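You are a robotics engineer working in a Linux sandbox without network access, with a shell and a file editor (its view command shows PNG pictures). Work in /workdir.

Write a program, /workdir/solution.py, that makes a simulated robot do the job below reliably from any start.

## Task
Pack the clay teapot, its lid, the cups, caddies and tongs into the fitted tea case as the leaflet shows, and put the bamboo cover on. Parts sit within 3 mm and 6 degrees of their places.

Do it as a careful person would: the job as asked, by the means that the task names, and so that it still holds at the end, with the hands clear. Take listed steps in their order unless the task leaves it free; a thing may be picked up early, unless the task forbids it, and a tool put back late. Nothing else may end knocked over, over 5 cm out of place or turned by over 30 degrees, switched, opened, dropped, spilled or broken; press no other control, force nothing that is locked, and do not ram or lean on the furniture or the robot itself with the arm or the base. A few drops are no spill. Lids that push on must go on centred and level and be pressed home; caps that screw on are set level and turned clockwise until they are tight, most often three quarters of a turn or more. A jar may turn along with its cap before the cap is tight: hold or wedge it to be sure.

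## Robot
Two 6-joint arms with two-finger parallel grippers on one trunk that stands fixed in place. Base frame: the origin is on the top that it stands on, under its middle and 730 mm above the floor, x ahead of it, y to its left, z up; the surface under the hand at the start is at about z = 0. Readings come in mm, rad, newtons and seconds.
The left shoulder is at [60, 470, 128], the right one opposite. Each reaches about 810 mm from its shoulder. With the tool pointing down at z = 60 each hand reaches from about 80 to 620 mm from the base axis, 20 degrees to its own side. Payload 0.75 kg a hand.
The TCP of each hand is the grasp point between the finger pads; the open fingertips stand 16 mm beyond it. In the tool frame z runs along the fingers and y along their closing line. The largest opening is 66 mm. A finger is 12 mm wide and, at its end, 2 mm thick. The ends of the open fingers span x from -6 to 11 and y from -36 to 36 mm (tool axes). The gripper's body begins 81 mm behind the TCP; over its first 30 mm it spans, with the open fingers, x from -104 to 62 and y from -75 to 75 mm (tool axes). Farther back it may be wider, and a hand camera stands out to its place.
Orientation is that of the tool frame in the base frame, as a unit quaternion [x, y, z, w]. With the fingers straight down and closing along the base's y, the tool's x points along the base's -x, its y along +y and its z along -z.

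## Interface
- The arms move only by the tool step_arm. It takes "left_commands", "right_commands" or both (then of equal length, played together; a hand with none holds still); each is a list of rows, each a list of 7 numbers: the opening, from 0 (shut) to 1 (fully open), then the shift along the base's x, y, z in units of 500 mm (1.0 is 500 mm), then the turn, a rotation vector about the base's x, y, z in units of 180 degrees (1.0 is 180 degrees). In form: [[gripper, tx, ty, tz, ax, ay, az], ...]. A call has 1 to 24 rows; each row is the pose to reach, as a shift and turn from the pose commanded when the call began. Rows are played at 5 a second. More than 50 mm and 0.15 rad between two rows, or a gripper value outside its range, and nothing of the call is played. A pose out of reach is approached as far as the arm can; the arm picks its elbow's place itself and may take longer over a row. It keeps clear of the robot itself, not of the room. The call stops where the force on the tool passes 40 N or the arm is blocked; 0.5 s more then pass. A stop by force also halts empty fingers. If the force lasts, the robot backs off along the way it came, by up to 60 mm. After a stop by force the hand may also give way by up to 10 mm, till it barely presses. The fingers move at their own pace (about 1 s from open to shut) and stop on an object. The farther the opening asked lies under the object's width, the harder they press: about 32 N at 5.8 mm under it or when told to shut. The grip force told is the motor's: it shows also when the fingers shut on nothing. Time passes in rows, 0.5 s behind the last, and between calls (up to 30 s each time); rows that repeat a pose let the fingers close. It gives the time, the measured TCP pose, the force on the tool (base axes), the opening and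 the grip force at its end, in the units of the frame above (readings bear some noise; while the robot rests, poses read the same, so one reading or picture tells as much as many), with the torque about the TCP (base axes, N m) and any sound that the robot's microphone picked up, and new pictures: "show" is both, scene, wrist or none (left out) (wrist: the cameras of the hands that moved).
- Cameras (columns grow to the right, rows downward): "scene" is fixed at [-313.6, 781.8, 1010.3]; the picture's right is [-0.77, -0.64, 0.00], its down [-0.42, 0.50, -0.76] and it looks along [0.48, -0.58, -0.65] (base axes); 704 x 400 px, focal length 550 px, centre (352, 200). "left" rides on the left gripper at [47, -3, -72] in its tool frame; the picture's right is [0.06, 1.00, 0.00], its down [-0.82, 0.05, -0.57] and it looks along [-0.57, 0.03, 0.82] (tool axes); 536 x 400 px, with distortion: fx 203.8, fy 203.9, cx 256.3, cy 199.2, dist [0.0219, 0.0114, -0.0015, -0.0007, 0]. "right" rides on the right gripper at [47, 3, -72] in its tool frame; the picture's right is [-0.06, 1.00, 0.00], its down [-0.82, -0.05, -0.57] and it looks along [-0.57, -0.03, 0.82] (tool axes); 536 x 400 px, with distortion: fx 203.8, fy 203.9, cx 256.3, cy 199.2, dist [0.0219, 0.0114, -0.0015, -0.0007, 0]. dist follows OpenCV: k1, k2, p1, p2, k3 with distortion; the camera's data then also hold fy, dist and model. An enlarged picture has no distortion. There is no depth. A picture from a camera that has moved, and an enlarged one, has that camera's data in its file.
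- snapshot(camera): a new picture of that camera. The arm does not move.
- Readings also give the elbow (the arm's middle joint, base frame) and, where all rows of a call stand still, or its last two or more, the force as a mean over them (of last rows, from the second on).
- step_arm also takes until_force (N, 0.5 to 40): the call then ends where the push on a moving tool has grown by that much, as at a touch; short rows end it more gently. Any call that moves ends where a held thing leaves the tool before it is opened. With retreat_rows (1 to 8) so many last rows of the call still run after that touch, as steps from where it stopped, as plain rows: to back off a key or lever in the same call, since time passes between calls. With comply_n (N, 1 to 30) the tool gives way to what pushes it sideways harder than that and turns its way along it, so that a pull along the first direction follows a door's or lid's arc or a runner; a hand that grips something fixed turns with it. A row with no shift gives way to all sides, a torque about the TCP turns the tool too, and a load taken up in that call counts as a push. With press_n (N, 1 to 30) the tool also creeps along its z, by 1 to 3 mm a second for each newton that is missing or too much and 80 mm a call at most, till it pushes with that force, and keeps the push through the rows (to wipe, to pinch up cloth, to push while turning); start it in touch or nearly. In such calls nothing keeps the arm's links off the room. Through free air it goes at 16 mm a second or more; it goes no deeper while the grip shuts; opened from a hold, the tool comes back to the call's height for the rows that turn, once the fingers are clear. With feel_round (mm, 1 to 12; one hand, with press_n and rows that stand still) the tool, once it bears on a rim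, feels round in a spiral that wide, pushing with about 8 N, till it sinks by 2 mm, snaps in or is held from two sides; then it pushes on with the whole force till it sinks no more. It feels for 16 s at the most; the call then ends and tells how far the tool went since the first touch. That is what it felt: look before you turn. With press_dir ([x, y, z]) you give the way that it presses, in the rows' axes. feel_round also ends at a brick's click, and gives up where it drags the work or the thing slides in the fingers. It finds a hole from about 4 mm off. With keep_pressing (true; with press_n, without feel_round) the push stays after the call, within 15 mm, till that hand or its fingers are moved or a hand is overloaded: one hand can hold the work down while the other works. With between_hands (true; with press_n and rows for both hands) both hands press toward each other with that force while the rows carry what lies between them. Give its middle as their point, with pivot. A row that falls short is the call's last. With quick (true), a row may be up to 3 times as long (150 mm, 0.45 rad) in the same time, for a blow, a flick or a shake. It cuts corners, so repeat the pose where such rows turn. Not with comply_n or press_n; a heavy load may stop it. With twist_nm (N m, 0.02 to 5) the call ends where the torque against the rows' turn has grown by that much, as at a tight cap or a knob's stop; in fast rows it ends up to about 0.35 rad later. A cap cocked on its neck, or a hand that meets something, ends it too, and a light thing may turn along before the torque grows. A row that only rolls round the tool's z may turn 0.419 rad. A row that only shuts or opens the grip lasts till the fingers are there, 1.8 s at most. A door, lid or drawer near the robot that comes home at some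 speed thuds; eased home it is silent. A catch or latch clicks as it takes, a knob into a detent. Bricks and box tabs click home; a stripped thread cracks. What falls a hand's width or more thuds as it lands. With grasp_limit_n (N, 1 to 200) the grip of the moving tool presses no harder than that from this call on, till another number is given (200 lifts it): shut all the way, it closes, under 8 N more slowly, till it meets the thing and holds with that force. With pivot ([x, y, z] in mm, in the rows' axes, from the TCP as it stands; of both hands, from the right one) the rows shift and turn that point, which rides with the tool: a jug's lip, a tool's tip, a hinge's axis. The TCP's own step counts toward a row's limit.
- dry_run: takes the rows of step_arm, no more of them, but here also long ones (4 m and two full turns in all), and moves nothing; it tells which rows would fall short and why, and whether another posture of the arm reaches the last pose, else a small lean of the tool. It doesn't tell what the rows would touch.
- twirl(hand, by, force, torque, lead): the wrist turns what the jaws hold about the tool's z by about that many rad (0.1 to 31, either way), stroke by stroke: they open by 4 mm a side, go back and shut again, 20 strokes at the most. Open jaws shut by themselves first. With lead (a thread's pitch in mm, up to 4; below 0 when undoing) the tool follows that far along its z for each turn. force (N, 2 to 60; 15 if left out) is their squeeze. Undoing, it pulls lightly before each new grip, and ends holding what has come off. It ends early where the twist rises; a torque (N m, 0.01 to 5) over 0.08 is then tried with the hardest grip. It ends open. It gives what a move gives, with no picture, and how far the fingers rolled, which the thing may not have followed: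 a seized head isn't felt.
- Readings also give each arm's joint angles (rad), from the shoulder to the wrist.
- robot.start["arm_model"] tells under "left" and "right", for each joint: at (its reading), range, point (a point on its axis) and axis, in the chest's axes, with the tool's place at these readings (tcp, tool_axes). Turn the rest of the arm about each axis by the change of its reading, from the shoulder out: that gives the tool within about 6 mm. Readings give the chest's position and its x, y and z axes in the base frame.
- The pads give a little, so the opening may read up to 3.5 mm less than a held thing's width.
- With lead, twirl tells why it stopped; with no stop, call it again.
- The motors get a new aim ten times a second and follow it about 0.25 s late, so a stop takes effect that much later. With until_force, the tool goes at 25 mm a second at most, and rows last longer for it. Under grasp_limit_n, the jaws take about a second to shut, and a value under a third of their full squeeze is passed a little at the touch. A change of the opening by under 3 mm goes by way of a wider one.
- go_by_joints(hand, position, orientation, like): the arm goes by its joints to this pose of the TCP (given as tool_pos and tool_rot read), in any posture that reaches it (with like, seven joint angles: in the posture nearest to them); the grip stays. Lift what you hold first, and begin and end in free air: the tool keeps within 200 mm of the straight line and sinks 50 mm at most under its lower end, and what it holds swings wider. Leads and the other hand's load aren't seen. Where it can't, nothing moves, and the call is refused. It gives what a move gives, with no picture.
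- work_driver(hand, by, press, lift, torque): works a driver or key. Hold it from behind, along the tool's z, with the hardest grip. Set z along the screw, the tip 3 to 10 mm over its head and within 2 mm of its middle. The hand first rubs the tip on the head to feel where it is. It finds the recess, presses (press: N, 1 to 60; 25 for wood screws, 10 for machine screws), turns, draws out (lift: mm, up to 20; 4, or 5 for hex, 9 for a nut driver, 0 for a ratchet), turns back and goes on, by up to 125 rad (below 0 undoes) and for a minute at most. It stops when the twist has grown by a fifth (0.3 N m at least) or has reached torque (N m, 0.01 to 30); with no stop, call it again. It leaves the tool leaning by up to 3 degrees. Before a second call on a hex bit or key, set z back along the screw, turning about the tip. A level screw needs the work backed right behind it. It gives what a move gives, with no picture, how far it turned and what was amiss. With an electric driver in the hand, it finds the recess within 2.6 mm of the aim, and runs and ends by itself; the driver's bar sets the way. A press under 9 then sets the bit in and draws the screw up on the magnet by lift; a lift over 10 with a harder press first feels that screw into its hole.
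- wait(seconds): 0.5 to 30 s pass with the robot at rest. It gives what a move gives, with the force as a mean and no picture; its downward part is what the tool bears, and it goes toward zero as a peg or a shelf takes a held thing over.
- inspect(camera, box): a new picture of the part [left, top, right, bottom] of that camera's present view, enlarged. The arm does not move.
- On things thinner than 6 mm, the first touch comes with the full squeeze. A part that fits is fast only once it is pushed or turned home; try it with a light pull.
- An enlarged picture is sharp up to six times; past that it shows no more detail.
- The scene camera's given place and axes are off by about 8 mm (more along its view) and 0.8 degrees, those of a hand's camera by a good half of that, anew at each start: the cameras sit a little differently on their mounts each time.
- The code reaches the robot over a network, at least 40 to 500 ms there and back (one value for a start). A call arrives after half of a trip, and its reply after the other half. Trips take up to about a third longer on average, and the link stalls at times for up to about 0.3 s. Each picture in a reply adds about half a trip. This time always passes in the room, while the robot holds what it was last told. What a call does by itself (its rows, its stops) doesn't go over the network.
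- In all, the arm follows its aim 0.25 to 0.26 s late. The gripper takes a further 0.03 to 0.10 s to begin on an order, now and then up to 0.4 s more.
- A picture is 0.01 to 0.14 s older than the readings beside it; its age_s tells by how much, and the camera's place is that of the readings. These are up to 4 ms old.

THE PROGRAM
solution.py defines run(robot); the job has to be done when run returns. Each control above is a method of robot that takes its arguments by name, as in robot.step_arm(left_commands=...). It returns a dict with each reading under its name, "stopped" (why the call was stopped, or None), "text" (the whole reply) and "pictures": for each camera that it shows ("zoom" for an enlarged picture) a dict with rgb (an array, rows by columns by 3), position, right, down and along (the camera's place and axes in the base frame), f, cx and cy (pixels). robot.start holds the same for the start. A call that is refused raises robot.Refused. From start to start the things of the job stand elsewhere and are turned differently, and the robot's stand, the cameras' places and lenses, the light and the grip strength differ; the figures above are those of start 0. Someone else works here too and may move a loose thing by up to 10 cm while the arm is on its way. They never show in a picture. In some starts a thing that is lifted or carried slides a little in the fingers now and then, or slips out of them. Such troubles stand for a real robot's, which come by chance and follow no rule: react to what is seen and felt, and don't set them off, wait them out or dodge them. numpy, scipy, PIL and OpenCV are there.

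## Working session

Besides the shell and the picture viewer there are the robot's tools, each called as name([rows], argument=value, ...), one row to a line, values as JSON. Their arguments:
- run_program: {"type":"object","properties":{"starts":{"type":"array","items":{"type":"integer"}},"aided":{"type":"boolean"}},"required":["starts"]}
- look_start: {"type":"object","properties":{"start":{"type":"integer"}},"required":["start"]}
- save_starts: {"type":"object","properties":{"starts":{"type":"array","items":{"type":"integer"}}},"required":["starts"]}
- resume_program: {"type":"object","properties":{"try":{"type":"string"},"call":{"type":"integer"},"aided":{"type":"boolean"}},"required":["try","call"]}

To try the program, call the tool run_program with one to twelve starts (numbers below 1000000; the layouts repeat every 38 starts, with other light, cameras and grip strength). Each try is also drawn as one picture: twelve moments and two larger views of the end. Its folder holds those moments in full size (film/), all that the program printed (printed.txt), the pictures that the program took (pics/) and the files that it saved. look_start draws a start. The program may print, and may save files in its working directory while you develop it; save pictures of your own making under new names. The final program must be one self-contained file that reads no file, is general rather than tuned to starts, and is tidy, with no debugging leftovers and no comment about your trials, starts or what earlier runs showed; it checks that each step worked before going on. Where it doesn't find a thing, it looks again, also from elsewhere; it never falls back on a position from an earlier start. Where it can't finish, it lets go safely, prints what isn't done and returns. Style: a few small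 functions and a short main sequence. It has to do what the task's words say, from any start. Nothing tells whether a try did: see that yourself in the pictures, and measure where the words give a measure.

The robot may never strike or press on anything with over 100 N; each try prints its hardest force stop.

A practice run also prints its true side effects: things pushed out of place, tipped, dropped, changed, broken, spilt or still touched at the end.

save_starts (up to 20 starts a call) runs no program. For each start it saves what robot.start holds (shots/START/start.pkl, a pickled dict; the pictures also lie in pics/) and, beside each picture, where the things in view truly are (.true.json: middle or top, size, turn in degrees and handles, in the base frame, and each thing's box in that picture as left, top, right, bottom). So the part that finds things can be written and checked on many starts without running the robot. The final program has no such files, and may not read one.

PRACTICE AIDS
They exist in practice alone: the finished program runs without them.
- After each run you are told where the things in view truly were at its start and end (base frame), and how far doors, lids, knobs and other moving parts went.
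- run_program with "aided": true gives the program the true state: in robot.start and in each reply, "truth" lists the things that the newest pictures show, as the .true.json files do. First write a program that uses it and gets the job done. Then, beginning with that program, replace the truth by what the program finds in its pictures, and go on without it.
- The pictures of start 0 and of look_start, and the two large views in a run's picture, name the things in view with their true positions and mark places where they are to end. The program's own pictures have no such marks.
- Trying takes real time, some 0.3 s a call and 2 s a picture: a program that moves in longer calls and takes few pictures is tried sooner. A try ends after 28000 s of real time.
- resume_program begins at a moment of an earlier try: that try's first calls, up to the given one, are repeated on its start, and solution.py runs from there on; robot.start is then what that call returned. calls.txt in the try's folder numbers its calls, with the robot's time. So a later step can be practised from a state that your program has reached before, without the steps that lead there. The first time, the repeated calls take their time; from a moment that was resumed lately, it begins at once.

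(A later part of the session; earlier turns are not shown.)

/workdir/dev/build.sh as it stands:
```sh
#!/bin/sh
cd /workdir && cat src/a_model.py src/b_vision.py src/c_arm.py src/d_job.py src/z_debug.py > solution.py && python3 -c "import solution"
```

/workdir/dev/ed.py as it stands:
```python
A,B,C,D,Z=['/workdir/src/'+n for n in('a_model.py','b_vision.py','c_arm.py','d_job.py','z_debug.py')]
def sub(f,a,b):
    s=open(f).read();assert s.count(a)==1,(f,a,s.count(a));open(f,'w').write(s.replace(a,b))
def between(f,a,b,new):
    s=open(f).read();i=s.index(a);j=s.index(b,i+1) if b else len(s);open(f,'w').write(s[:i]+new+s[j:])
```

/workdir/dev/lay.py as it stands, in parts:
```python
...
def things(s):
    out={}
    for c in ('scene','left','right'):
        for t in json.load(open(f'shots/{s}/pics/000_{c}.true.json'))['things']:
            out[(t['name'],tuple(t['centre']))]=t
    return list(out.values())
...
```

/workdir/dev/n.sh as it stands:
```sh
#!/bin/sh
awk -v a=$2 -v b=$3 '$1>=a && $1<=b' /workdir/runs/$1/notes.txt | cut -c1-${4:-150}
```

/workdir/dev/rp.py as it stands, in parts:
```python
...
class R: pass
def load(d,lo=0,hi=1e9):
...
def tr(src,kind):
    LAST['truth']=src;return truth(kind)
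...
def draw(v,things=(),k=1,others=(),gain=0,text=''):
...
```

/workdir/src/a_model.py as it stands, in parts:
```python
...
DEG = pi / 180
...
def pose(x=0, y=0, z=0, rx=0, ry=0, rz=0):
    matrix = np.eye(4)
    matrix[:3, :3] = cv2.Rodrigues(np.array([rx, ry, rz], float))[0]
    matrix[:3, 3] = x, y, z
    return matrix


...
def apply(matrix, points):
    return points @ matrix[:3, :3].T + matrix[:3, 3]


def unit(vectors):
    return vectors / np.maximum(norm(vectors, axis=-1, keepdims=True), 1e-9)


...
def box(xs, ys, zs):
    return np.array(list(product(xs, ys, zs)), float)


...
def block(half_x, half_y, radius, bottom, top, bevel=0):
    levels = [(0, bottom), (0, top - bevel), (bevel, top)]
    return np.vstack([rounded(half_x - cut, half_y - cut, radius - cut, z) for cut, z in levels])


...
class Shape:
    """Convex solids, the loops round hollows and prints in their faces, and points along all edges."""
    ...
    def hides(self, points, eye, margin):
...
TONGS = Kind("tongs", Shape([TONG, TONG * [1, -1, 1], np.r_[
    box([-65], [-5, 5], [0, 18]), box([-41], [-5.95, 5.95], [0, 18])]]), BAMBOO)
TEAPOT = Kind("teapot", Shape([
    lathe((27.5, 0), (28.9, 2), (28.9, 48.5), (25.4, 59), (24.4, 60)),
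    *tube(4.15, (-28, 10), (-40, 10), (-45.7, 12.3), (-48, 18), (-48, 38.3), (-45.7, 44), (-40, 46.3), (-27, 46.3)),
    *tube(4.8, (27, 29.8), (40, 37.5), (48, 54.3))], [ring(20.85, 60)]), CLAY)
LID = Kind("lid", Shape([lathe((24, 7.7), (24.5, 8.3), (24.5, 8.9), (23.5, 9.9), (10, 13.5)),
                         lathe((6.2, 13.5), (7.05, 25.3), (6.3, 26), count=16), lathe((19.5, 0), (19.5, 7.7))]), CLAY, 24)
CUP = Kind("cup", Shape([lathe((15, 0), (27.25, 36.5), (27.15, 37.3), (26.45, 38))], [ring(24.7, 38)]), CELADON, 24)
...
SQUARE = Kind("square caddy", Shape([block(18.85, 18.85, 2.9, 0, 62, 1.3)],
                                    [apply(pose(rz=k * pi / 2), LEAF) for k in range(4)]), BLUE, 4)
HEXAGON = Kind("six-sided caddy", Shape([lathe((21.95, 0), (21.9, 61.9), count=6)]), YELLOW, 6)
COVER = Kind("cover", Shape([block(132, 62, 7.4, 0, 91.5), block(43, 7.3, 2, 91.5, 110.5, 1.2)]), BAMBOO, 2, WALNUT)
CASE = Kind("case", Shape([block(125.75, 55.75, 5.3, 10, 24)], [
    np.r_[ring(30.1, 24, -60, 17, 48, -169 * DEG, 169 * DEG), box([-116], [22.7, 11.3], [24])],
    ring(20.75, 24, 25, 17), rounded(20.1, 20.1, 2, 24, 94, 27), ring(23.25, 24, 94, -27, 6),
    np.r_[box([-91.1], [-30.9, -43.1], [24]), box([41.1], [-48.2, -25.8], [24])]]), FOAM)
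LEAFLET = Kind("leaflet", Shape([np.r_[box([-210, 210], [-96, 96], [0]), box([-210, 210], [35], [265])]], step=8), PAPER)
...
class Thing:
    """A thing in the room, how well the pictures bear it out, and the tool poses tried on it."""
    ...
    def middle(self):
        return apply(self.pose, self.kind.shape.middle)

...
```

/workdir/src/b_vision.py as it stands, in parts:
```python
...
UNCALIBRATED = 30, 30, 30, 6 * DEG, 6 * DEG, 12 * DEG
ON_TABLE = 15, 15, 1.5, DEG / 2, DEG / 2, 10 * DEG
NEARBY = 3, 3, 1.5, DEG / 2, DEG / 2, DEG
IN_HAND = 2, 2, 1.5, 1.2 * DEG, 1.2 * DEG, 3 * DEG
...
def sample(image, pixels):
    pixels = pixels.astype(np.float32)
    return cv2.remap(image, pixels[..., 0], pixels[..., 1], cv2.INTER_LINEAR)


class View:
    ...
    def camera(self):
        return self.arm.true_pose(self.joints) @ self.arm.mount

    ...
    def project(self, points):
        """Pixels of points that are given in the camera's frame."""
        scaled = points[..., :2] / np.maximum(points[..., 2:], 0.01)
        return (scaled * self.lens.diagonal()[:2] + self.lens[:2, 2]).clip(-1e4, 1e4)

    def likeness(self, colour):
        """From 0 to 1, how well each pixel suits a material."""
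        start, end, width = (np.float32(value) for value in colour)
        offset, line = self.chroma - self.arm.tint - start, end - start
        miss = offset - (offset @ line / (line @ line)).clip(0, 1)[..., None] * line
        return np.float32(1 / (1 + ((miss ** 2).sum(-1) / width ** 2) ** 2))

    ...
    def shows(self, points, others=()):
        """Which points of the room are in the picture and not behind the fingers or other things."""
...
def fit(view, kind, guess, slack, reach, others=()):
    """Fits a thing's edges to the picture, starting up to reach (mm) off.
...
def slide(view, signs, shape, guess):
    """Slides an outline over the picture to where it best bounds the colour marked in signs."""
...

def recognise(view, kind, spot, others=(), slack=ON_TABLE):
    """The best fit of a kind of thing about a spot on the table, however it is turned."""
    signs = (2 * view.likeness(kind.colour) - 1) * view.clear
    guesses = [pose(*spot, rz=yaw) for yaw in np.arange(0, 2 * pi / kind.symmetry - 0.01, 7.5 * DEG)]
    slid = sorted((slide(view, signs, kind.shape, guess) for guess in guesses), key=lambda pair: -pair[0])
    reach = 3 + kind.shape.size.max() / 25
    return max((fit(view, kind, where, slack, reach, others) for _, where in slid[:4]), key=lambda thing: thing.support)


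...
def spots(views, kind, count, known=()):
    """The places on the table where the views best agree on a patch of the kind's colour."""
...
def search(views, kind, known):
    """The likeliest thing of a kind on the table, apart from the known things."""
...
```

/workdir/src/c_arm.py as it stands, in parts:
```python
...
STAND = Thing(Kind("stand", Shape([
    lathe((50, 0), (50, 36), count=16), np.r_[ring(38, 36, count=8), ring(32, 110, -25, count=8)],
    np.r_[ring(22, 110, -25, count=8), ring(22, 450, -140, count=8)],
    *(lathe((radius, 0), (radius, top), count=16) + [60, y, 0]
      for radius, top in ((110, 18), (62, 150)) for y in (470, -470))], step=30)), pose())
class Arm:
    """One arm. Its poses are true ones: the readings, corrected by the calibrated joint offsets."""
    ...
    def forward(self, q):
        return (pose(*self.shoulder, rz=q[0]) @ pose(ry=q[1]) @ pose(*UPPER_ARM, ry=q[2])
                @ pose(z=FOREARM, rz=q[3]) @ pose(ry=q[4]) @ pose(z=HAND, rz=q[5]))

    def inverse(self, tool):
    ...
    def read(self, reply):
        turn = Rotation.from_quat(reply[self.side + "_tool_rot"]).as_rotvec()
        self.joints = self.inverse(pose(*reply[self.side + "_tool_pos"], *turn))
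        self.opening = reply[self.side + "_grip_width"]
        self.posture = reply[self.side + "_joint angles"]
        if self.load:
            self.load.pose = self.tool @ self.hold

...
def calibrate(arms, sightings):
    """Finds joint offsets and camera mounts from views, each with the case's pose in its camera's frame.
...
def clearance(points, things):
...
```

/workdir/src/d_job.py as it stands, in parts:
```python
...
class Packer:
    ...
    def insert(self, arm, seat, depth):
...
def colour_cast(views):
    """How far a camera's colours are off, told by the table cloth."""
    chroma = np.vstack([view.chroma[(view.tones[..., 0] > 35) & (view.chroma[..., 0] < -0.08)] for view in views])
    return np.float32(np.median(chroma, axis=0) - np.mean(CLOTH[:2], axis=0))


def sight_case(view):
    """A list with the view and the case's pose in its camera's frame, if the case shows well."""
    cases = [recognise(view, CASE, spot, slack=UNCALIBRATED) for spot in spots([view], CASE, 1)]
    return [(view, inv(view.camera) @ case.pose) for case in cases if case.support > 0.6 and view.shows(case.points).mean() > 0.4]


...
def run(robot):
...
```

```bash
cd /workdir; python3 - <<'E'
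import sys;sys.path.insert(0,'dev')
from ed import *
sub(A,'block(132, 62, 7.4, 0, 91.5), block(43, 7.3, 2, 91.5, 110.5, 1.2)','block(132, 62, 7.4, 0, 92, 2.3), block(44, 7.5, 3, 92, 111, 2)')
E
dev/build.sh; dev/n.sh 012_start49 107 142 140 | grep -v "see case\|line_up" | head -22;  grep -A1 "glide insert" runs/012_start61/notes.txt | cut -c1-60
cat > dev/t28.py <<'E'
from rp import *
def prep(d):
    "replays prepare's pictures"
    p,V,C=load(d,0,1e9 if 0 else 95)
    n=[int(l.split()[0]) for l in open(d+'/notes.txt') if 'misses' in l];V=[v for v in V if v.i<=n[-1]]
    for a in p.arms:a.tint=colour_cast([v for v in V if v.arm is a and v.i<=n[0]])
    s=sum((sight_case(v) for v in V if v.i<=n[0]),[]);calibrate(p.arms,s)
    s=sum((sight_case(v) for v in V),[]);c,m=calibrate(p.arms,s);c,m=calibrate(p.arms,list(compress(s,m<12)))
    p.case=Thing(CASE,c);p.things=[STAND,p.case];return p,V
if __name__=='__main__':
  p,V=prep('../runs/'+sys.argv[1]);K=LEAFLET;t=tr(V[-1].truth,K) or tr(V[0].truth,K) or [x for v in V for x in tr(v.truth,K)];print(t[0].middle);ims=[]
  for spot in spots(V,K,3,p.things):
    points=Thing(K,pose(*spot)).points
    worth={v:v.shows(points,p.things).mean()**3/norm(v.camera[:3,3]-points[0])**2 for v in V}
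    for v in sorted(V,key=worth.get)[-3:]:
        r=recognise(v,K,spot,p.things);print(spot,v.i,r.middle,r.support);ims.append(draw(v,[r],.8))
  cv2.imwrite('a.png',np.vstack([np.hstack(ims[k:k+3]) for k in range(0,len(ims),3)]))
E
cd dev; OMP_NUM_THREADS=1 python3 t28.py 012_start55
```

```text
107  see tongs 0.85 (-0.0 0.0 0.0 | 0.0 0.1 -0.0) miss (0.2 -1.5 24.8 | -0.0 0.1 -0.2) TRUE(1.2 -1.2 25.0 tilt 1)
109  see tongs 0.86 (-0.0 0.1 -0.1 | 0.2 0.1 -0.1) miss (0.6 0.8 15.5 | 0.1 0.2 -0.1) TRUE(1.1 0.8 16.0 tilt 1)
111   glide lower 52.58 (-0.7 -1.7 -0.4 | -0.0 0.0 0.3) [0.9, 1.3, 4.1]
112   glide lower 49.91 (-1.5 -0.6 -0.6 | 0.4 -0.2 -0.2) [5.1, 9.5, 11.3]
113   glide lower 47.24 (-2.9 -0.6 -2.9 | 0.2 -0.7 -0.2) [2.9, 8.1, 10.7]
114   glide lower 44.58 (-3.8 -0.8 -5.4 | 0.2 -0.7 -0.2) [-0.5, -1.6, 11.1]
115   glide insert 76.00 (3.4 0.2 4.7 | -0.0 0.4 0.1) [-0.8, -2.3, -7.4]
116  see tongs 0.71 (0.7 -0.1 0.2 | -1.0 -0.5 -0.9) miss (0.2 0.5 26.1 | -0.8 -0.3 -0.8) TRUE(0.1 0.7 27.0 tilt 3)
118  see tongs 0.72 (-0.3 0.9 0.3 | 2.9 -0.5 0.1) miss (0.4 1.8 43.2 | 2.7 -1.0 -0.2) TRUE(-0.0 1.7 43.0 tilt 3)
120  see tongs 0.73 (-0.5 0.1 -0.5 | 0.4 0.4 -0.1) miss (1.3 0.2 21.3 | 0.5 -0.1 -0.1) TRUE(2.1 -0.1 20.0 tilt 1)
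122  see tongs 0.77 (0.0 -0.1 -0.0 | -0.2 0.1 0.0) miss (-2.1 2.0 14.6 | 0.0 0.1 -0.1) TRUE(-1.1 2.6 16.0 tilt 0)
124   glide lower 52.42 (1.2 -0.1 0.0 | -0.2 0.2 0.2) [7.3, 17.1, -1.2]
125   glide lower 49.75 (0.2 0.1 -2.1 | -0.0 -0.3 -0.1) [4.2, 7.1, 11.7]
126   glide lower 47.09 (-2.3 -0.4 -3.9 | 0.1 -0.4 -0.1) [-7.9, -16.5, 3.6]
127   glide lower 44.42 (-4.5 -0.3 -5.9 | 0.1 -1.0 -0.1) [4.1, 7.9, 14.7]
128   glide insert 76.55 (0.7 -0.3 0.5 | 0.1 0.4 0.0) [-0.2, -0.9, -8.1]
129  see tongs 0.71 (0.3 0.2 -0.1 | 0.4 -0.9 -0.3) miss (-1.7 2.3 31.4 | 0.6 -0.3 -0.4) TRUE(-1.1 2.6 32.0 tilt 1)
131  see tongs 0.78 (0.1 -0.1 0.1 | -0.3 -0.3 0.1) miss (-1.2 -2.3 46.2 | -0.4 -0.0 0.1) TRUE(-0.7 -2.4 47.0 tilt 0)
133  see tongs 0.76 (-0.0 -0.1 0.2 | -0.2 -0.3 0.0) miss (0.7 -3.6 19.6 | -0.5 -0.9 0.4) TRUE(2.4 -3.1 19.0 tilt 0)
135  see tongs 0.78 (0.1 0.1 -0.2 | 0.2 0.4 -0.0) miss (-0.2 -1.5 15.4 | 0.1 0.3 0.2) TRUE(0.2 -1.3 15.0 tilt 1)
137   glide lower 53.09 (1.4 -0.3 -0.3 | 0.1 0.0 0.3) [9.5, 16.3, -2.6]
138   glide lower 50.42 (0.5 -0.3 0.5 | 0.1 0.2 0.3) [-6.8, -14.4, 1.4]
115   glide insert 74.97 (-0.9 0.8 1.4 | -0.3 -0.1 -0.4) [0.
116  see tongs 0.64 (0.3 0.4 -0.3 | 1.1 -1.0 -0.1) miss (-3.
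--
192   glide insert 100.20 (4.2 -0.7 9.5 | 0.3 1.1 0.1) [-0.1
193  see teapot 0.69 (0.3 -0.0 0.2 | -0.1 -0.7 0.0) miss (-0
[ 641.  -163.   132.5]
[ 672. -108.] 7 [ 815.4  -380.64  132.84] 0.4036039963267208
[ 672. -108.] 54 [ 649.08 -139.33  132.78] 0.48996946888585247
[ 672. -108.] 27 [ 651.17 -168.47  132.74] 0.6728971962616822
[-120.    0.] 60 [-344.76  186.78  132.55] 0.07062850347379358
[-120.    0.] 39 [-162.28  -35.48  132.54] 0.22880778
[-120.    0.] 19 [-160.99   60.5   132.55] 0.22852671
[100. 392.] 10 [113.8  318.82 132.48] 0.08416040320145457
[100. 392.] 7 [ 87.92 389.67 132.5 ] 0.0
[100. 392.] 22 [111.06 393.97 132.44] 0.03358488991146996
```

View /workdir/dev/a.png

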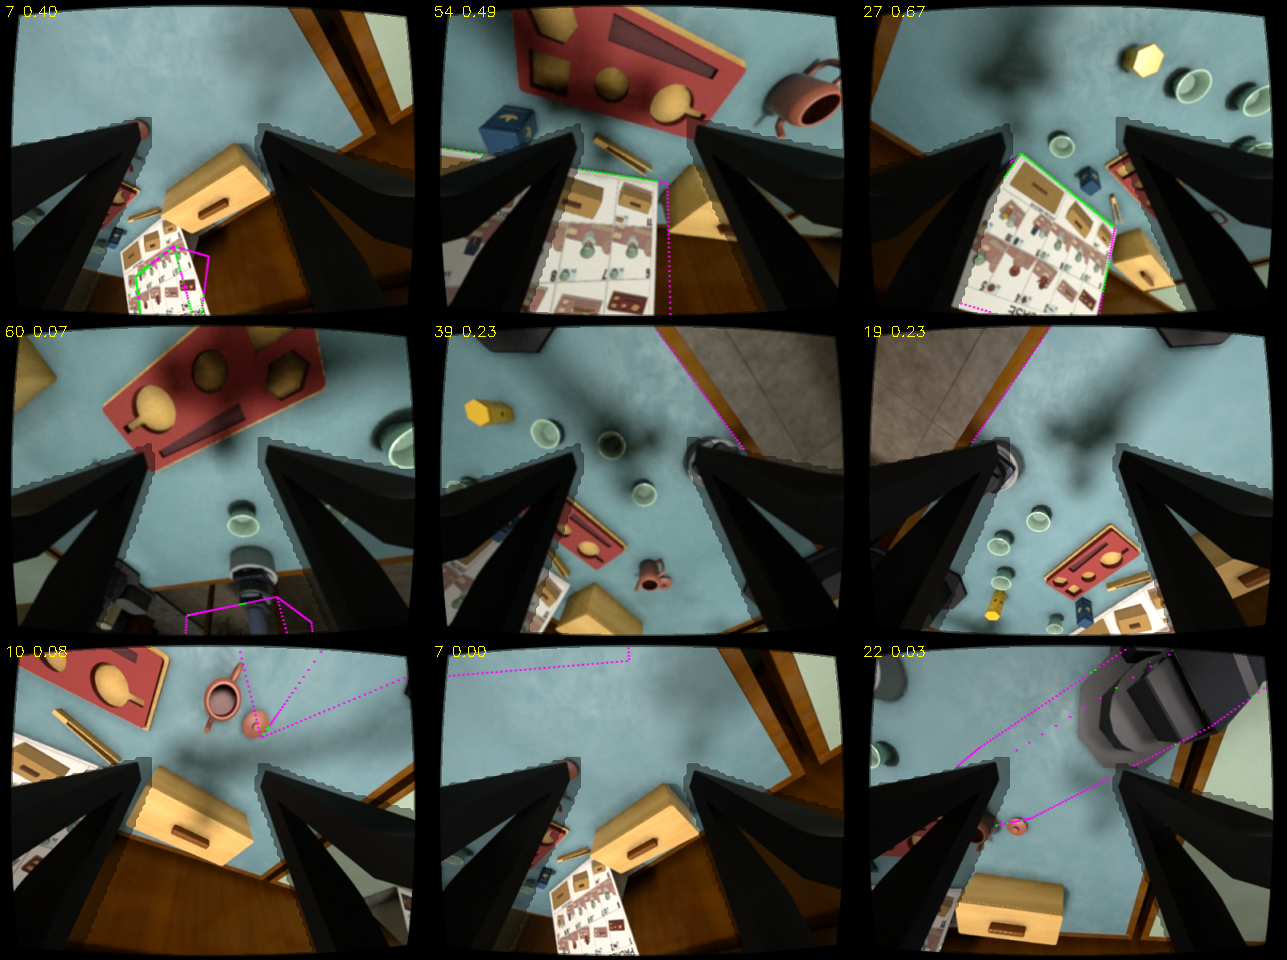

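```bash
cd /workdir; python3 - <<'E'
import sys,re,glob,collections,numpy as np;sys.path.insert(0,'dev')
import lay
L=[t for s in range(38) for t in lay.things(s) if t['name']=='leaflet'];print(collections.Counter(tuple(t['size']) for t in L),min(t['yaw'] for t in L),max(t['yaw'] for t in L))
O=collections.defaultdict(list)
for f in glob.glob('runs/012*/notes.txt'):
    last=None
    for l in open(f):
        m=re.search(r'glide (\w+) [\d.]+ \(([-\d. ]+)\|',l)
        if m:
            k=k+1 if m[1]==last else 0;last=m[1];O[last,k].append(list(map(float,m[2].split())))
for k in sorted(O):
    x=np.array(O[k])
    if len(x)>50:print(k,len(x),x.mean(0).round(1),x.std(0).round(1),np.percentile(np.hypot(x[:,0],x[:,1]),[50,90,99]).round(1))
E
cat > dev/t29.py <<'E'
from rp import *
d='../runs/'+sys.argv[1];r=R();r.start,C=pickle.load(open(d+'/log.pkl','rb'));A={s:Arm(r,s) for s in('left','right')}
for i,(n,kw,rep) in enumerate(C):
    if n=='step_arm':
        s=[s for s in A if s+'_commands' in kw][0];a=A[s];row=np.array(kw[s+'_commands'][-1]);c=pose(0,0,0,*row[4:]*pi)@a.command;c[:3,3]=a.command[:3,3]+row[1:4]*500
        q0,c0=a.joints,a.inverse(a.command);a.read(rep);a.command=a.forward(a.joints) if rep['stopped'] else c
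        if int(sys.argv[2])<=i+1<=int(sys.argv[3]):print(i+1,'dc',(1000*(a.inverse(c)-c0))[:3].round(1),'dq',(1000*(a.joints-q0))[:3].round(1),'lead',(1000*(a.inverse(c)-a.joints)).round(1))
E
cd dev; python3 t29.py 012_start49 104 142
```

```text
Counter({(420.0, 193.0, 265.0): 38}) -97.0 -86.0
('line_up', 0) 107 [0.6 0.  2.1] [1.5 0.8 2.3] [1.1 2.5 5.7]
('line_up', 1) 107 [0.5 0.1 1.4] [1.2 0.9 1.8] [1.1 2.  4.5]
('line_up', 2) 107 [ 0.5 -0.   1.2] [1.  0.8 1.4] [0.9 2.3 3.5]
('line_up', 3) 107 [ 0.4 -0.   0.9] [0.8 0.7 1.1] [0.8 1.7 2.9]
('lower', 0) 108 [0.2 0.  0.5] [0.8 0.6 1.1] [0.7 1.6 2.4]
('lower', 1) 108 [ 0.1 -0.   0.4] [0.7 0.6 1. ] [0.7 1.6 2.2]
('lower', 2) 108 [-0.1 -0.1  0.1] [0.9 0.6 1.2] [0.7 1.5 3.5]
('lower', 3) 108 [-0.2  0.  -0.2] [1.  0.6 1.5] [0.7 1.7 4.5]
('lower', 4) 78 [ 0.1 -0.  -0.1] [0.7 0.6 1.5] [0.7 1.2 2.4]
('lower', 5) 76 [-0.  -0.  -0.2] [0.6 0.5 0.8] [0.5 1.3 2.2]
('release', 0) 103 [-0.3  0.   0.1] [1.3 0.9 3. ] [1.1 2.6 4.3]
('take', 0) 107 [ 0.1  0.  -0.9] [1.1 0.9 1.2] [1.  2.3 3.6]
('take', 1) 106 [-0.1 -0.1 -0.1] [0.9 0.8 0.9] [0.9 1.8 2.8]
('take', 2) 105 [-0.3  0.   0.2] [0.8 0.8 0.8] [0.8 1.9 3. ]
('take', 3) 104 [ 0.6 -0.   0.8] [2.5 0.9 4.5] [1.5 3.6 8.9]
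104 dc [  9.7 -35.3  27.5] dq [11.3 -0.4 29.7] lead [  2.  -51.   15.3  -3.2 -12.8   2. ]
106 dc [ 0.2 45.  44. ] dq [ 2.3  1.6 58.1] lead [ 0.  -7.7  1.3  3.9 -6.  -9.2]
108 dc [-8.7 12.3  8.9] dq [-5.1 12.1 11.3] lead [-3.6 -7.5 -1.1  0.4 -2.3 -2.7]
110 dc [ -0.9   7.4 -18.8] dq [-3.8  9.7 -6.9] lead [ -0.6  -9.9 -13.   -1.3  -3.8   3.3]
111 dc [ 6.6  4.3 24.9] dq [1.2 6.4 1.7] lead [  4.7 -12.   10.3  -3.9 -11.    1.3]
112 dc [1.2 2.1 6.7] dq [ 5.1 -0.6 10.1] lead [ 0.9 -9.3  6.8  4.8 -2.3 -5.1]
113 dc [-6.1  3.7  4. ] dq [-2.4 -0.9  3.4] lead [-2.8 -4.6  7.4 -1.2 -0.2  2. ]
114 dc [0.1 5.5 3.9] dq [-0.2  0.1 -0.3] lead [-2.5  0.7 11.5 -1.2 -5.   6.4]
115 dc [ -0.3 -70.7 -63.8] dq [  0.  -23.8 -28.4] lead [ -2.9 -46.2 -23.8   1.4  12.6   2.2]
117 dc [  6.8 -19.4 -18.9] dq [  2.4 -17.4 -28.5] lead [  1.5 -48.2 -14.2   2.6   0.1  -8.3]
119 dc [-24.9  64.7  53.7] dq [-17.1  22.3  38.8] lead [-6.2 -5.7  0.7  8.3 -1.4 -9.7]
121 dc [ -3.   13.8 -26.7] dq [ -3.4  20.8 -16.4] lead [ -5.9 -12.8  -9.6   8.1   0.8  -9.9]
123 dc [  0.6 -34.7  30.8] dq [-0.8  2.1 13.1] lead [ -4.4 -49.7   8.2   7.4  -7.   -4.9]
124 dc [0.2 3.1 6.6] dq [-1.3  0.4  8.7] lead [ -3.  -47.    6.    3.9  -8.7  -6.3]
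125 dc [ 6.6 42.2  3.3] dq [ 0.2 -5.  12.5] lead [ 3.4  0.2 -3.2 -3.5  0.3  0.5]
126 dc [  0.6   6.7 -16.9] dq [ 0.5  5.  -8.1] lead [  3.5   1.9 -11.9  -2.8  -5.1   6.8]
127 dc [ 0.4  6.1 19.9] dq [ 0.1 -1.1  4.5] lead [ 3.8  9.1  3.4 -7.5  0.5  9. ]
128 dc [ -0.5 -85.2 -53.3] dq [  1.  -26.4 -40.6] lead [  2.2 -49.6  -9.3   3.1  -1.    0.5]
130 dc [ -0.3 -20.5  -8.5] dq [  0.6 -23.5  -6. ] lead [  1.4 -46.6 -11.8   1.7   5.7  -3. ]
132 dc [ 0.6 65.3 57.2] dq [ 1.8 27.  43.3] lead [ 0.2 -8.3  2.   0.4 -4.   1.8]
134 dc [  0.7 -40.6  17.8] dq [-1.1  2.  14. ] lead [  2.  -50.9   5.8  -5.1  -5.7   5.4]
136 dc [ -7.2  54.5 -20.5] dq [-2.9 11.8 -0.4] lead [ -2.3  -8.2 -14.3   2.    2.5   2.5]
137 dc [  5.7 -41.7  20.9] dq [ 1.  -5.2 10.6] lead [  2.4 -44.8  -4.    4.1   0.3  -3.6]
138 dc [  0.3  47.7 -13.1] dq [ 1.2  8.7 -5.1] lead [  1.5  -5.8 -12.    7.7  -3.4  -9.1]
139 dc [-0.2  3.  16.8] dq [ 0.5  1.6 -1.3] lead [  0.8  -4.4   6.1  10.4 -10.4 -11.8]
140 dc [-5.1  3.8  5.4] dq [-1.9  5.1  8.3] lead [-2.4 -5.7  3.2  2.9 -4.4 -3.2]
141 dc [0. 0. 0.] dq [1.5 0.4 3.1] lead [-3.9 -6.1  0.1 -6.  -0.9  2.2]
142 dc [ -23.  -184.4   37.2] dq [ -25.4 -145.8   41.1] lead [ -1.6 -44.7  -3.8  -1.9  10.8   7. ]
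```

```bash
cd /workdir; python3 - <<'E'
import sys;sys.path.insert(0,'dev')
from ed import *
sub(B,'''NEARBY = ''','''ANYHOW = 20, 20, 20, 15 * DEG, 15 * DEG, 15 * DEG
NEARBY = ''')
between(B,'def recognise',None,'''def recognise(view, kind, spot, slack, others=()):
    """The best fit of a kind of thing about a spot, however it is turned or, if the slack allows, tipped."""
    yaws = np.arange(0, 360 / kind.symmetry, 7.5)
    tilts = (20, 45, 70, 90, 120, 160) if slack is ANYHOW else ()
    turns = Rotation.from_euler("ZYZ", [*product([0], [0], yaws), *product(range(0, 360, 20), tilts, yaws[::4])], True)
    signs = (2 * view.likeness(kind.colour) - 1) * view.clear
    slid = [slide(view, signs, kind.shape, pose(*spot, *turn) @ pose(*-kind.shape.middle)) for turn in turns.as_rotvec()]
    best = sorted(slid, key=lambda pair: -pair[0])[:4 + 2 * len(tilts)]
    return max((fit(view, kind, where, slack, 3 + kind.shape.size.max() / 25, others) for _, where in best),
               key=lambda thing: thing.support)


TABLE = np.mgrid[-80:800:4, -540:540:4].transpose(1, 2, 0).astype(float)


def spots(views, kind, height, known=()):
    """The places at this height where the views agree on a patch of the kind's colour, the best first."""
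    plane = np.insert(TABLE, 2, height, axis=-1)
    total, weights = np.zeros(TABLE.shape[:2]), 1e-6
    for view in views:
        local = apply(inv(view.camera), plane)
        shown = view.shows(plane[::2, ::2].reshape(-1, 3), known).reshape(len(plane) // 2, -1)
        weight = np.kron(shown, np.ones((2, 2))) / (local ** 2).sum(-1)
        total, weights = total + weight * sample(view.likeness(kind.colour), view.project(local)), weights + weight
    blur = kind.shape.size[:2].mean() / 14
    patches = (cv2.GaussianBlur(total / weights, (0, 0), blur)
               - 0.7 * cv2.GaussianBlur(total / weights, (0, 0), 2 * blur))
    peaks = (patches == cv2.dilate(patches, np.ones((11, 11)))) & (patches > 0.01)
    return plane[peaks][np.argsort(-patches[peaks])]


def best_views(views, thing, known):
    """The three views that show a thing most fully and closely, the best last, with their worth."""
    worth = {view: view.shows(thing.points, known).mean() ** 3
             * (thing.kind.shape.size.min() / norm(view.camera[:3, 3] - thing.middle)) ** 2 for view in views}
    return {view: worth[view] for view in sorted(views, key=worth.get)[-3:]}


def confirm(views, thing, slack, known):
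    """Refines a thing in its best views, and gives it their mean support."""
    best, kind = best_views(views, thing, known), thing.kind
    reach = 4 + kind.shape.size.max() / 40
    for view in best:
        refined = fit(view, kind, thing.pose, np.divide(slack, 4), reach, known)
        thing = refined if refined.support > 0.4 else thing
    votes = sum(worth * fit(view, kind, thing.pose, NEARBY, reach, known).support for view, worth in best.items())
    return Thing(kind, thing.pose, votes / (sum(best.values()) + 0.0006))


def search(views, kind, known, slack=ON_TABLE):
    """The likeliest thing of a kind, apart from the known things."""
    found = [Thing(kind, pose())]
    for spot in spots(views, kind, kind.shape.middle[2] + 15 * (slack is ANYHOW), known)[:3 if slack is ANYHOW else 6]:
        for view in list(best_views(views, Thing(kind, pose(*spot - kind.shape.middle)), known))[-2:]:
            thing = recognise(view, kind, spot, slack, known)
            if norm(thing.middle - spot) < kind.shape.size.max() and (slack is ANYHOW or clearance(thing.points, known) > -6):
                found.append(confirm(views, thing, slack, known))
    return max(found, key=lambda thing: thing.support)
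''')
sub(D,'recognise(view, CASE, spot, slack=UNCALIBRATED) for spot in spots([view], CASE, 1)]','recognise(view, CASE, spot, UNCALIBRATED) for spot in spots([view], CASE, CASE.shape.middle[2])[:1]]')
E
dev/build.sh; cat > dev/t30.py <<'E'
from t28 import *
import multiprocessing as mp,os
def one(d):
    try:p,V=pickle.load(open(d+'/prep.pkl','rb'));p.case.kind=CASE;p.things=[STAND,p.case]
    except Exception:
        p,V=prep(d);p.things=[]
        pickle.dump((p,V),open(d+'/prep.pkl','wb'));p.things=[STAND,p.case]
    T=list({(t['name'],tuple(t['centre'])):t for v in V for t in v.truth or []}.values());out=[];t0=time.time()
    G=p.case.pose@inv(tr(T,CASE)[0].pose)
    for K in (LEAFLET, COVER, TEAPOT, LID, CUP, CUP, CUP, CUP, HEXAGON, SQUARE, TONGS):
        r=search(V,K,p.things);p.things.append(r);e=min(norm(apply(G,t.centre)-r.middle) for t in tr(T,K));out.append('%2d/%-2d'%(min(99,100*r.support),e))
    ph=[int(100*search(V,K,p.things).support) for K in(LID,CUP,HEXAGON,SQUARE,TONGS)]
    print(d[-3:],*out,'|',*ph,round(time.time()-t0),flush=True)
mp.Pool(2).map(one,sys.argv[1:],1)
E
cd dev; OMP_NUM_THREADS=1 timeout 570 python3 t30.py ../runs/012*
```

```text
t45 57/3  90/6  73/4  81/1  58/2  57/2  56/5  53/3  81/2  73/3  60/3  | 3 9 15 16 31 106
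t42 42/50 93/3  70/2  87/1  70/1  64/1  56/2  53/2  97/3  59/1  62/4  | 8 0 25 29 21 105
t50 80/8  91/3  75/2  83/1  86/1  85/1  76/3  72/3  92/5  62/1  84/1  | 2 15 0 23 22 105
t49 70/1  91/1  69/2  85/1  83/1  75/0  74/0  62/2  90/2  61/1  81/2  | 9 12 38 36 58 108
t51 61/2  86/3  66/2  84/1  88/0  85/1  75/1  67/1  89/1  74/3  63/2  | 2 12 0 45 21 82
t53 74/6  94/2  76/3  84/2  69/1  68/1  64/2  63/4  94/2  51/1  65/0  | 7 7 8 8 18 79
t55 60/2  94/4  75/2  89/2  74/1  64/2  63/1  54/2  78/1  57/2  77/2  | 5 8 14 8 30 77
t64 48/6  87/2  78/2  86/1  71/1  71/1  70/2  63/1  87/4  63/1  74/2  | 0 7 15 35 30 80
t65 65/4  92/4  67/2  84/1  61/3  60/3  58/1  55/3  77/2  74/4  58/1  | 8 17 18 57 23 93
```

```bash
cd /workdir/dev; cat > t31.py <<'E'
from t28 import *
def get(d):
    p,V=pickle.load(open(d+'/prep.pkl','rb'));p.case.kind=CASE;p.things=[STAND,p.case]
    T=list({(t['name'],tuple(t['centre'])):t for v in V for t in v.truth or []}.values());G=p.case.pose@inv(tr(T,CASE)[0].pose)
    return p,V,lambda K:[Thing(K,G@t.pose) for t in tr(T,K)]
if __name__=='__main__':
  ims=[]
  for s in(42,64):
    p,V,true=get('../runs/012_start%d'%s);t=true(LEAFLET)[0]
    for v,w in best_views(V,t,p.things).items():ims.append(draw(v,[fit(v,LEAFLET,t.pose,ON_TABLE,10)],.9,text='%.3f'%w))
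  cv2.imwrite('a.png',np.vstack([np.hstack(ims[k:k+3]) for k in range(0,len(ims),3)]))
  import cProfile,pstats
  p.things+=[t for K in(LEAFLET,COVER,TEAPOT,CUP) for t in true(K)]
  cProfile.run('search(V,SQUARE,p.things)','/tmp/prof');pstats.Stats('/tmp/prof').sort_stats('cumtime').print_stats(14)
E
OMP_NUM_THREADS=1 python3 t31.py | tail -18 | cut -c1-110
```

```text
   ncalls  tottime  percall  cumtime  percall filename:lineno(function)
        1    0.000    0.000    8.222    8.222 {built-in method builtins.exec}
        1    0.000    0.000    8.222    8.222 <string>:1(<module>)
        1    0.000    0.000    8.222    8.222 /workdir/solution.py:1033(wrapped)
        1    0.001    0.001    8.221    8.221 /workdir/solution.py:445(search)
      102    0.230    0.002    4.591    0.045 /workdir/solution.py:345(fit)
     1088    0.191    0.000    4.353    0.004 /workdir/solution.py:318(shows)
    10608    1.856    0.000    3.624    0.000 /workdir/solution.py:122(hides)
        9    0.001    0.000    3.093    0.344 /workdir/solution.py:434(confirm)
       12    0.010    0.001    2.433    0.203 /workdir/solution.py:396(recognise)
        1    0.021    0.021    2.336    2.336 /workdir/solution.py:411(spots)
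3250/1930    0.004    0.000    1.952    0.001 {built-in method builtins.max}
       60    0.001    0.000    1.950    0.032 /workdir/solution.py:404(<genexpr>)
  682/493    0.011    0.000    1.303    0.003 {built-in method builtins.sum}
       36    0.000    0.000    1.205    0.033 /workdir/solution.py:441(<genexpr>)
```

View /workdir/dev/a.png

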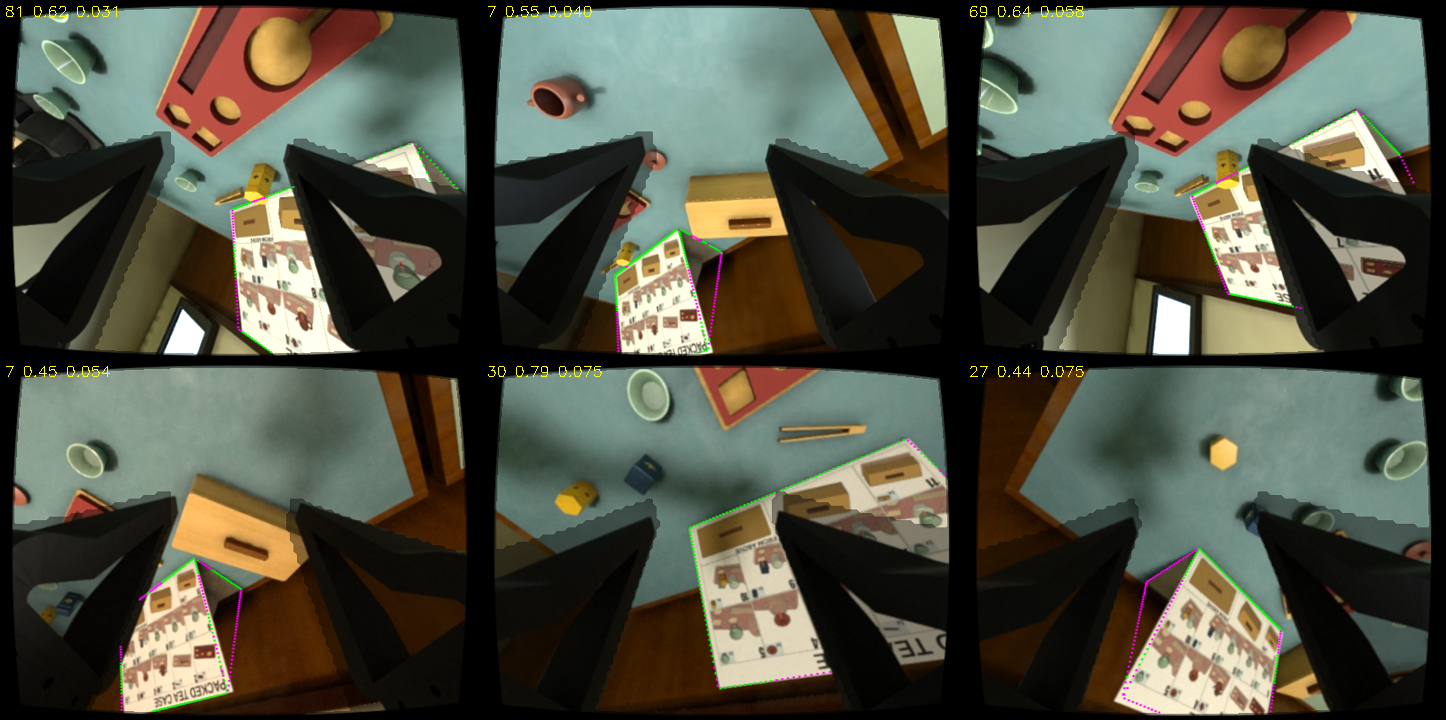

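```bash
cd /workdir; python3 - <<'E'
import sys;sys.path.insert(0,'dev')
from ed import *
between(A,'    def hides','    def outline','''    def hides(self, points, eye, margin):
        hidden = np.zeros(len(points), bool)
        close = norm(np.cross(unit(points - eye), self.middle - eye), axis=1) < norm(self.size) / 2 + 2
        for planes in self.planes if close.any() else ():
            near, far = (p @ planes[:, :3].T + planes[:, 3] - margin for p in (points[close], eye))
            cut = near / (near - far + 1e-9)
            hidden[close] |= np.where(far < near, cut, 0).max(1, initial=0) < np.where(far > near, cut, 1).min(1, initial=1)
        return hidden

''')
E
dev/build.sh; cd dev; cat > t22.py <<'E'
from t31 import *
D=[get('../runs/012_start%d'%s) for s in(42,64,55,45,49)]
for w,y0,y1 in [(210,-96,35),(210,-96,25),(210,-96,15),(210,-96,45),(210,-94,28)]:
    LEAFLET.shape=Shape([np.r_[box([-w,w],[y0,y0+3],[0]),box([-w,w],[y1,y1+3],[265])]],step=8);o=[]
    for p,V,true in D:
        t=true(LEAFLET)[0];r=confirm(V,t,ON_TABLE,p.things);o.append('%.2f %s'%(r.support,(r.middle-t.middle).round()))
    print(w,y0,y1,*o)
E
OMP_NUM_THREADS=1 python3 t22.py
```

```text
210 -96 35 0.62 [ 7.  2. -0.] 0.67 [2. 3. 0.] 0.72 [ 3. -0. -0.] 0.61 [ 1. -2.  0.] 0.75 [1. 1. 0.]
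210 -96 25 0.58 [ 6.  2. -0.] 0.53 [2. 3. 0.] 0.60 [ 3. -0. -0.] 0.50 [ 1. -1. -0.] 0.61 [ 1.  0. -0.]
210 -96 15 0.42 [0. 4. 0.] 0.48 [2. 2. 0.] 0.48 [ 3. -1.  0.] 0.40 [-1. -0. -0.] 0.50 [ 1. -1.  0.]
210 -96 45 0.79 [6. 2. 0.] 0.90 [2. 1. 1.] 0.85 [2. 0. 1.] 0.94 [ 1. -1.  0.] 0.91 [ 1.  1. -0.]
210 -94 28 0.58 [ 5.  2. -0.] 0.53 [0. 3. 0.] 0.59 [ 1. -0. -0.] 0.51 [-1. -2.  0.] 0.64 [-1.  0. -0.]
```

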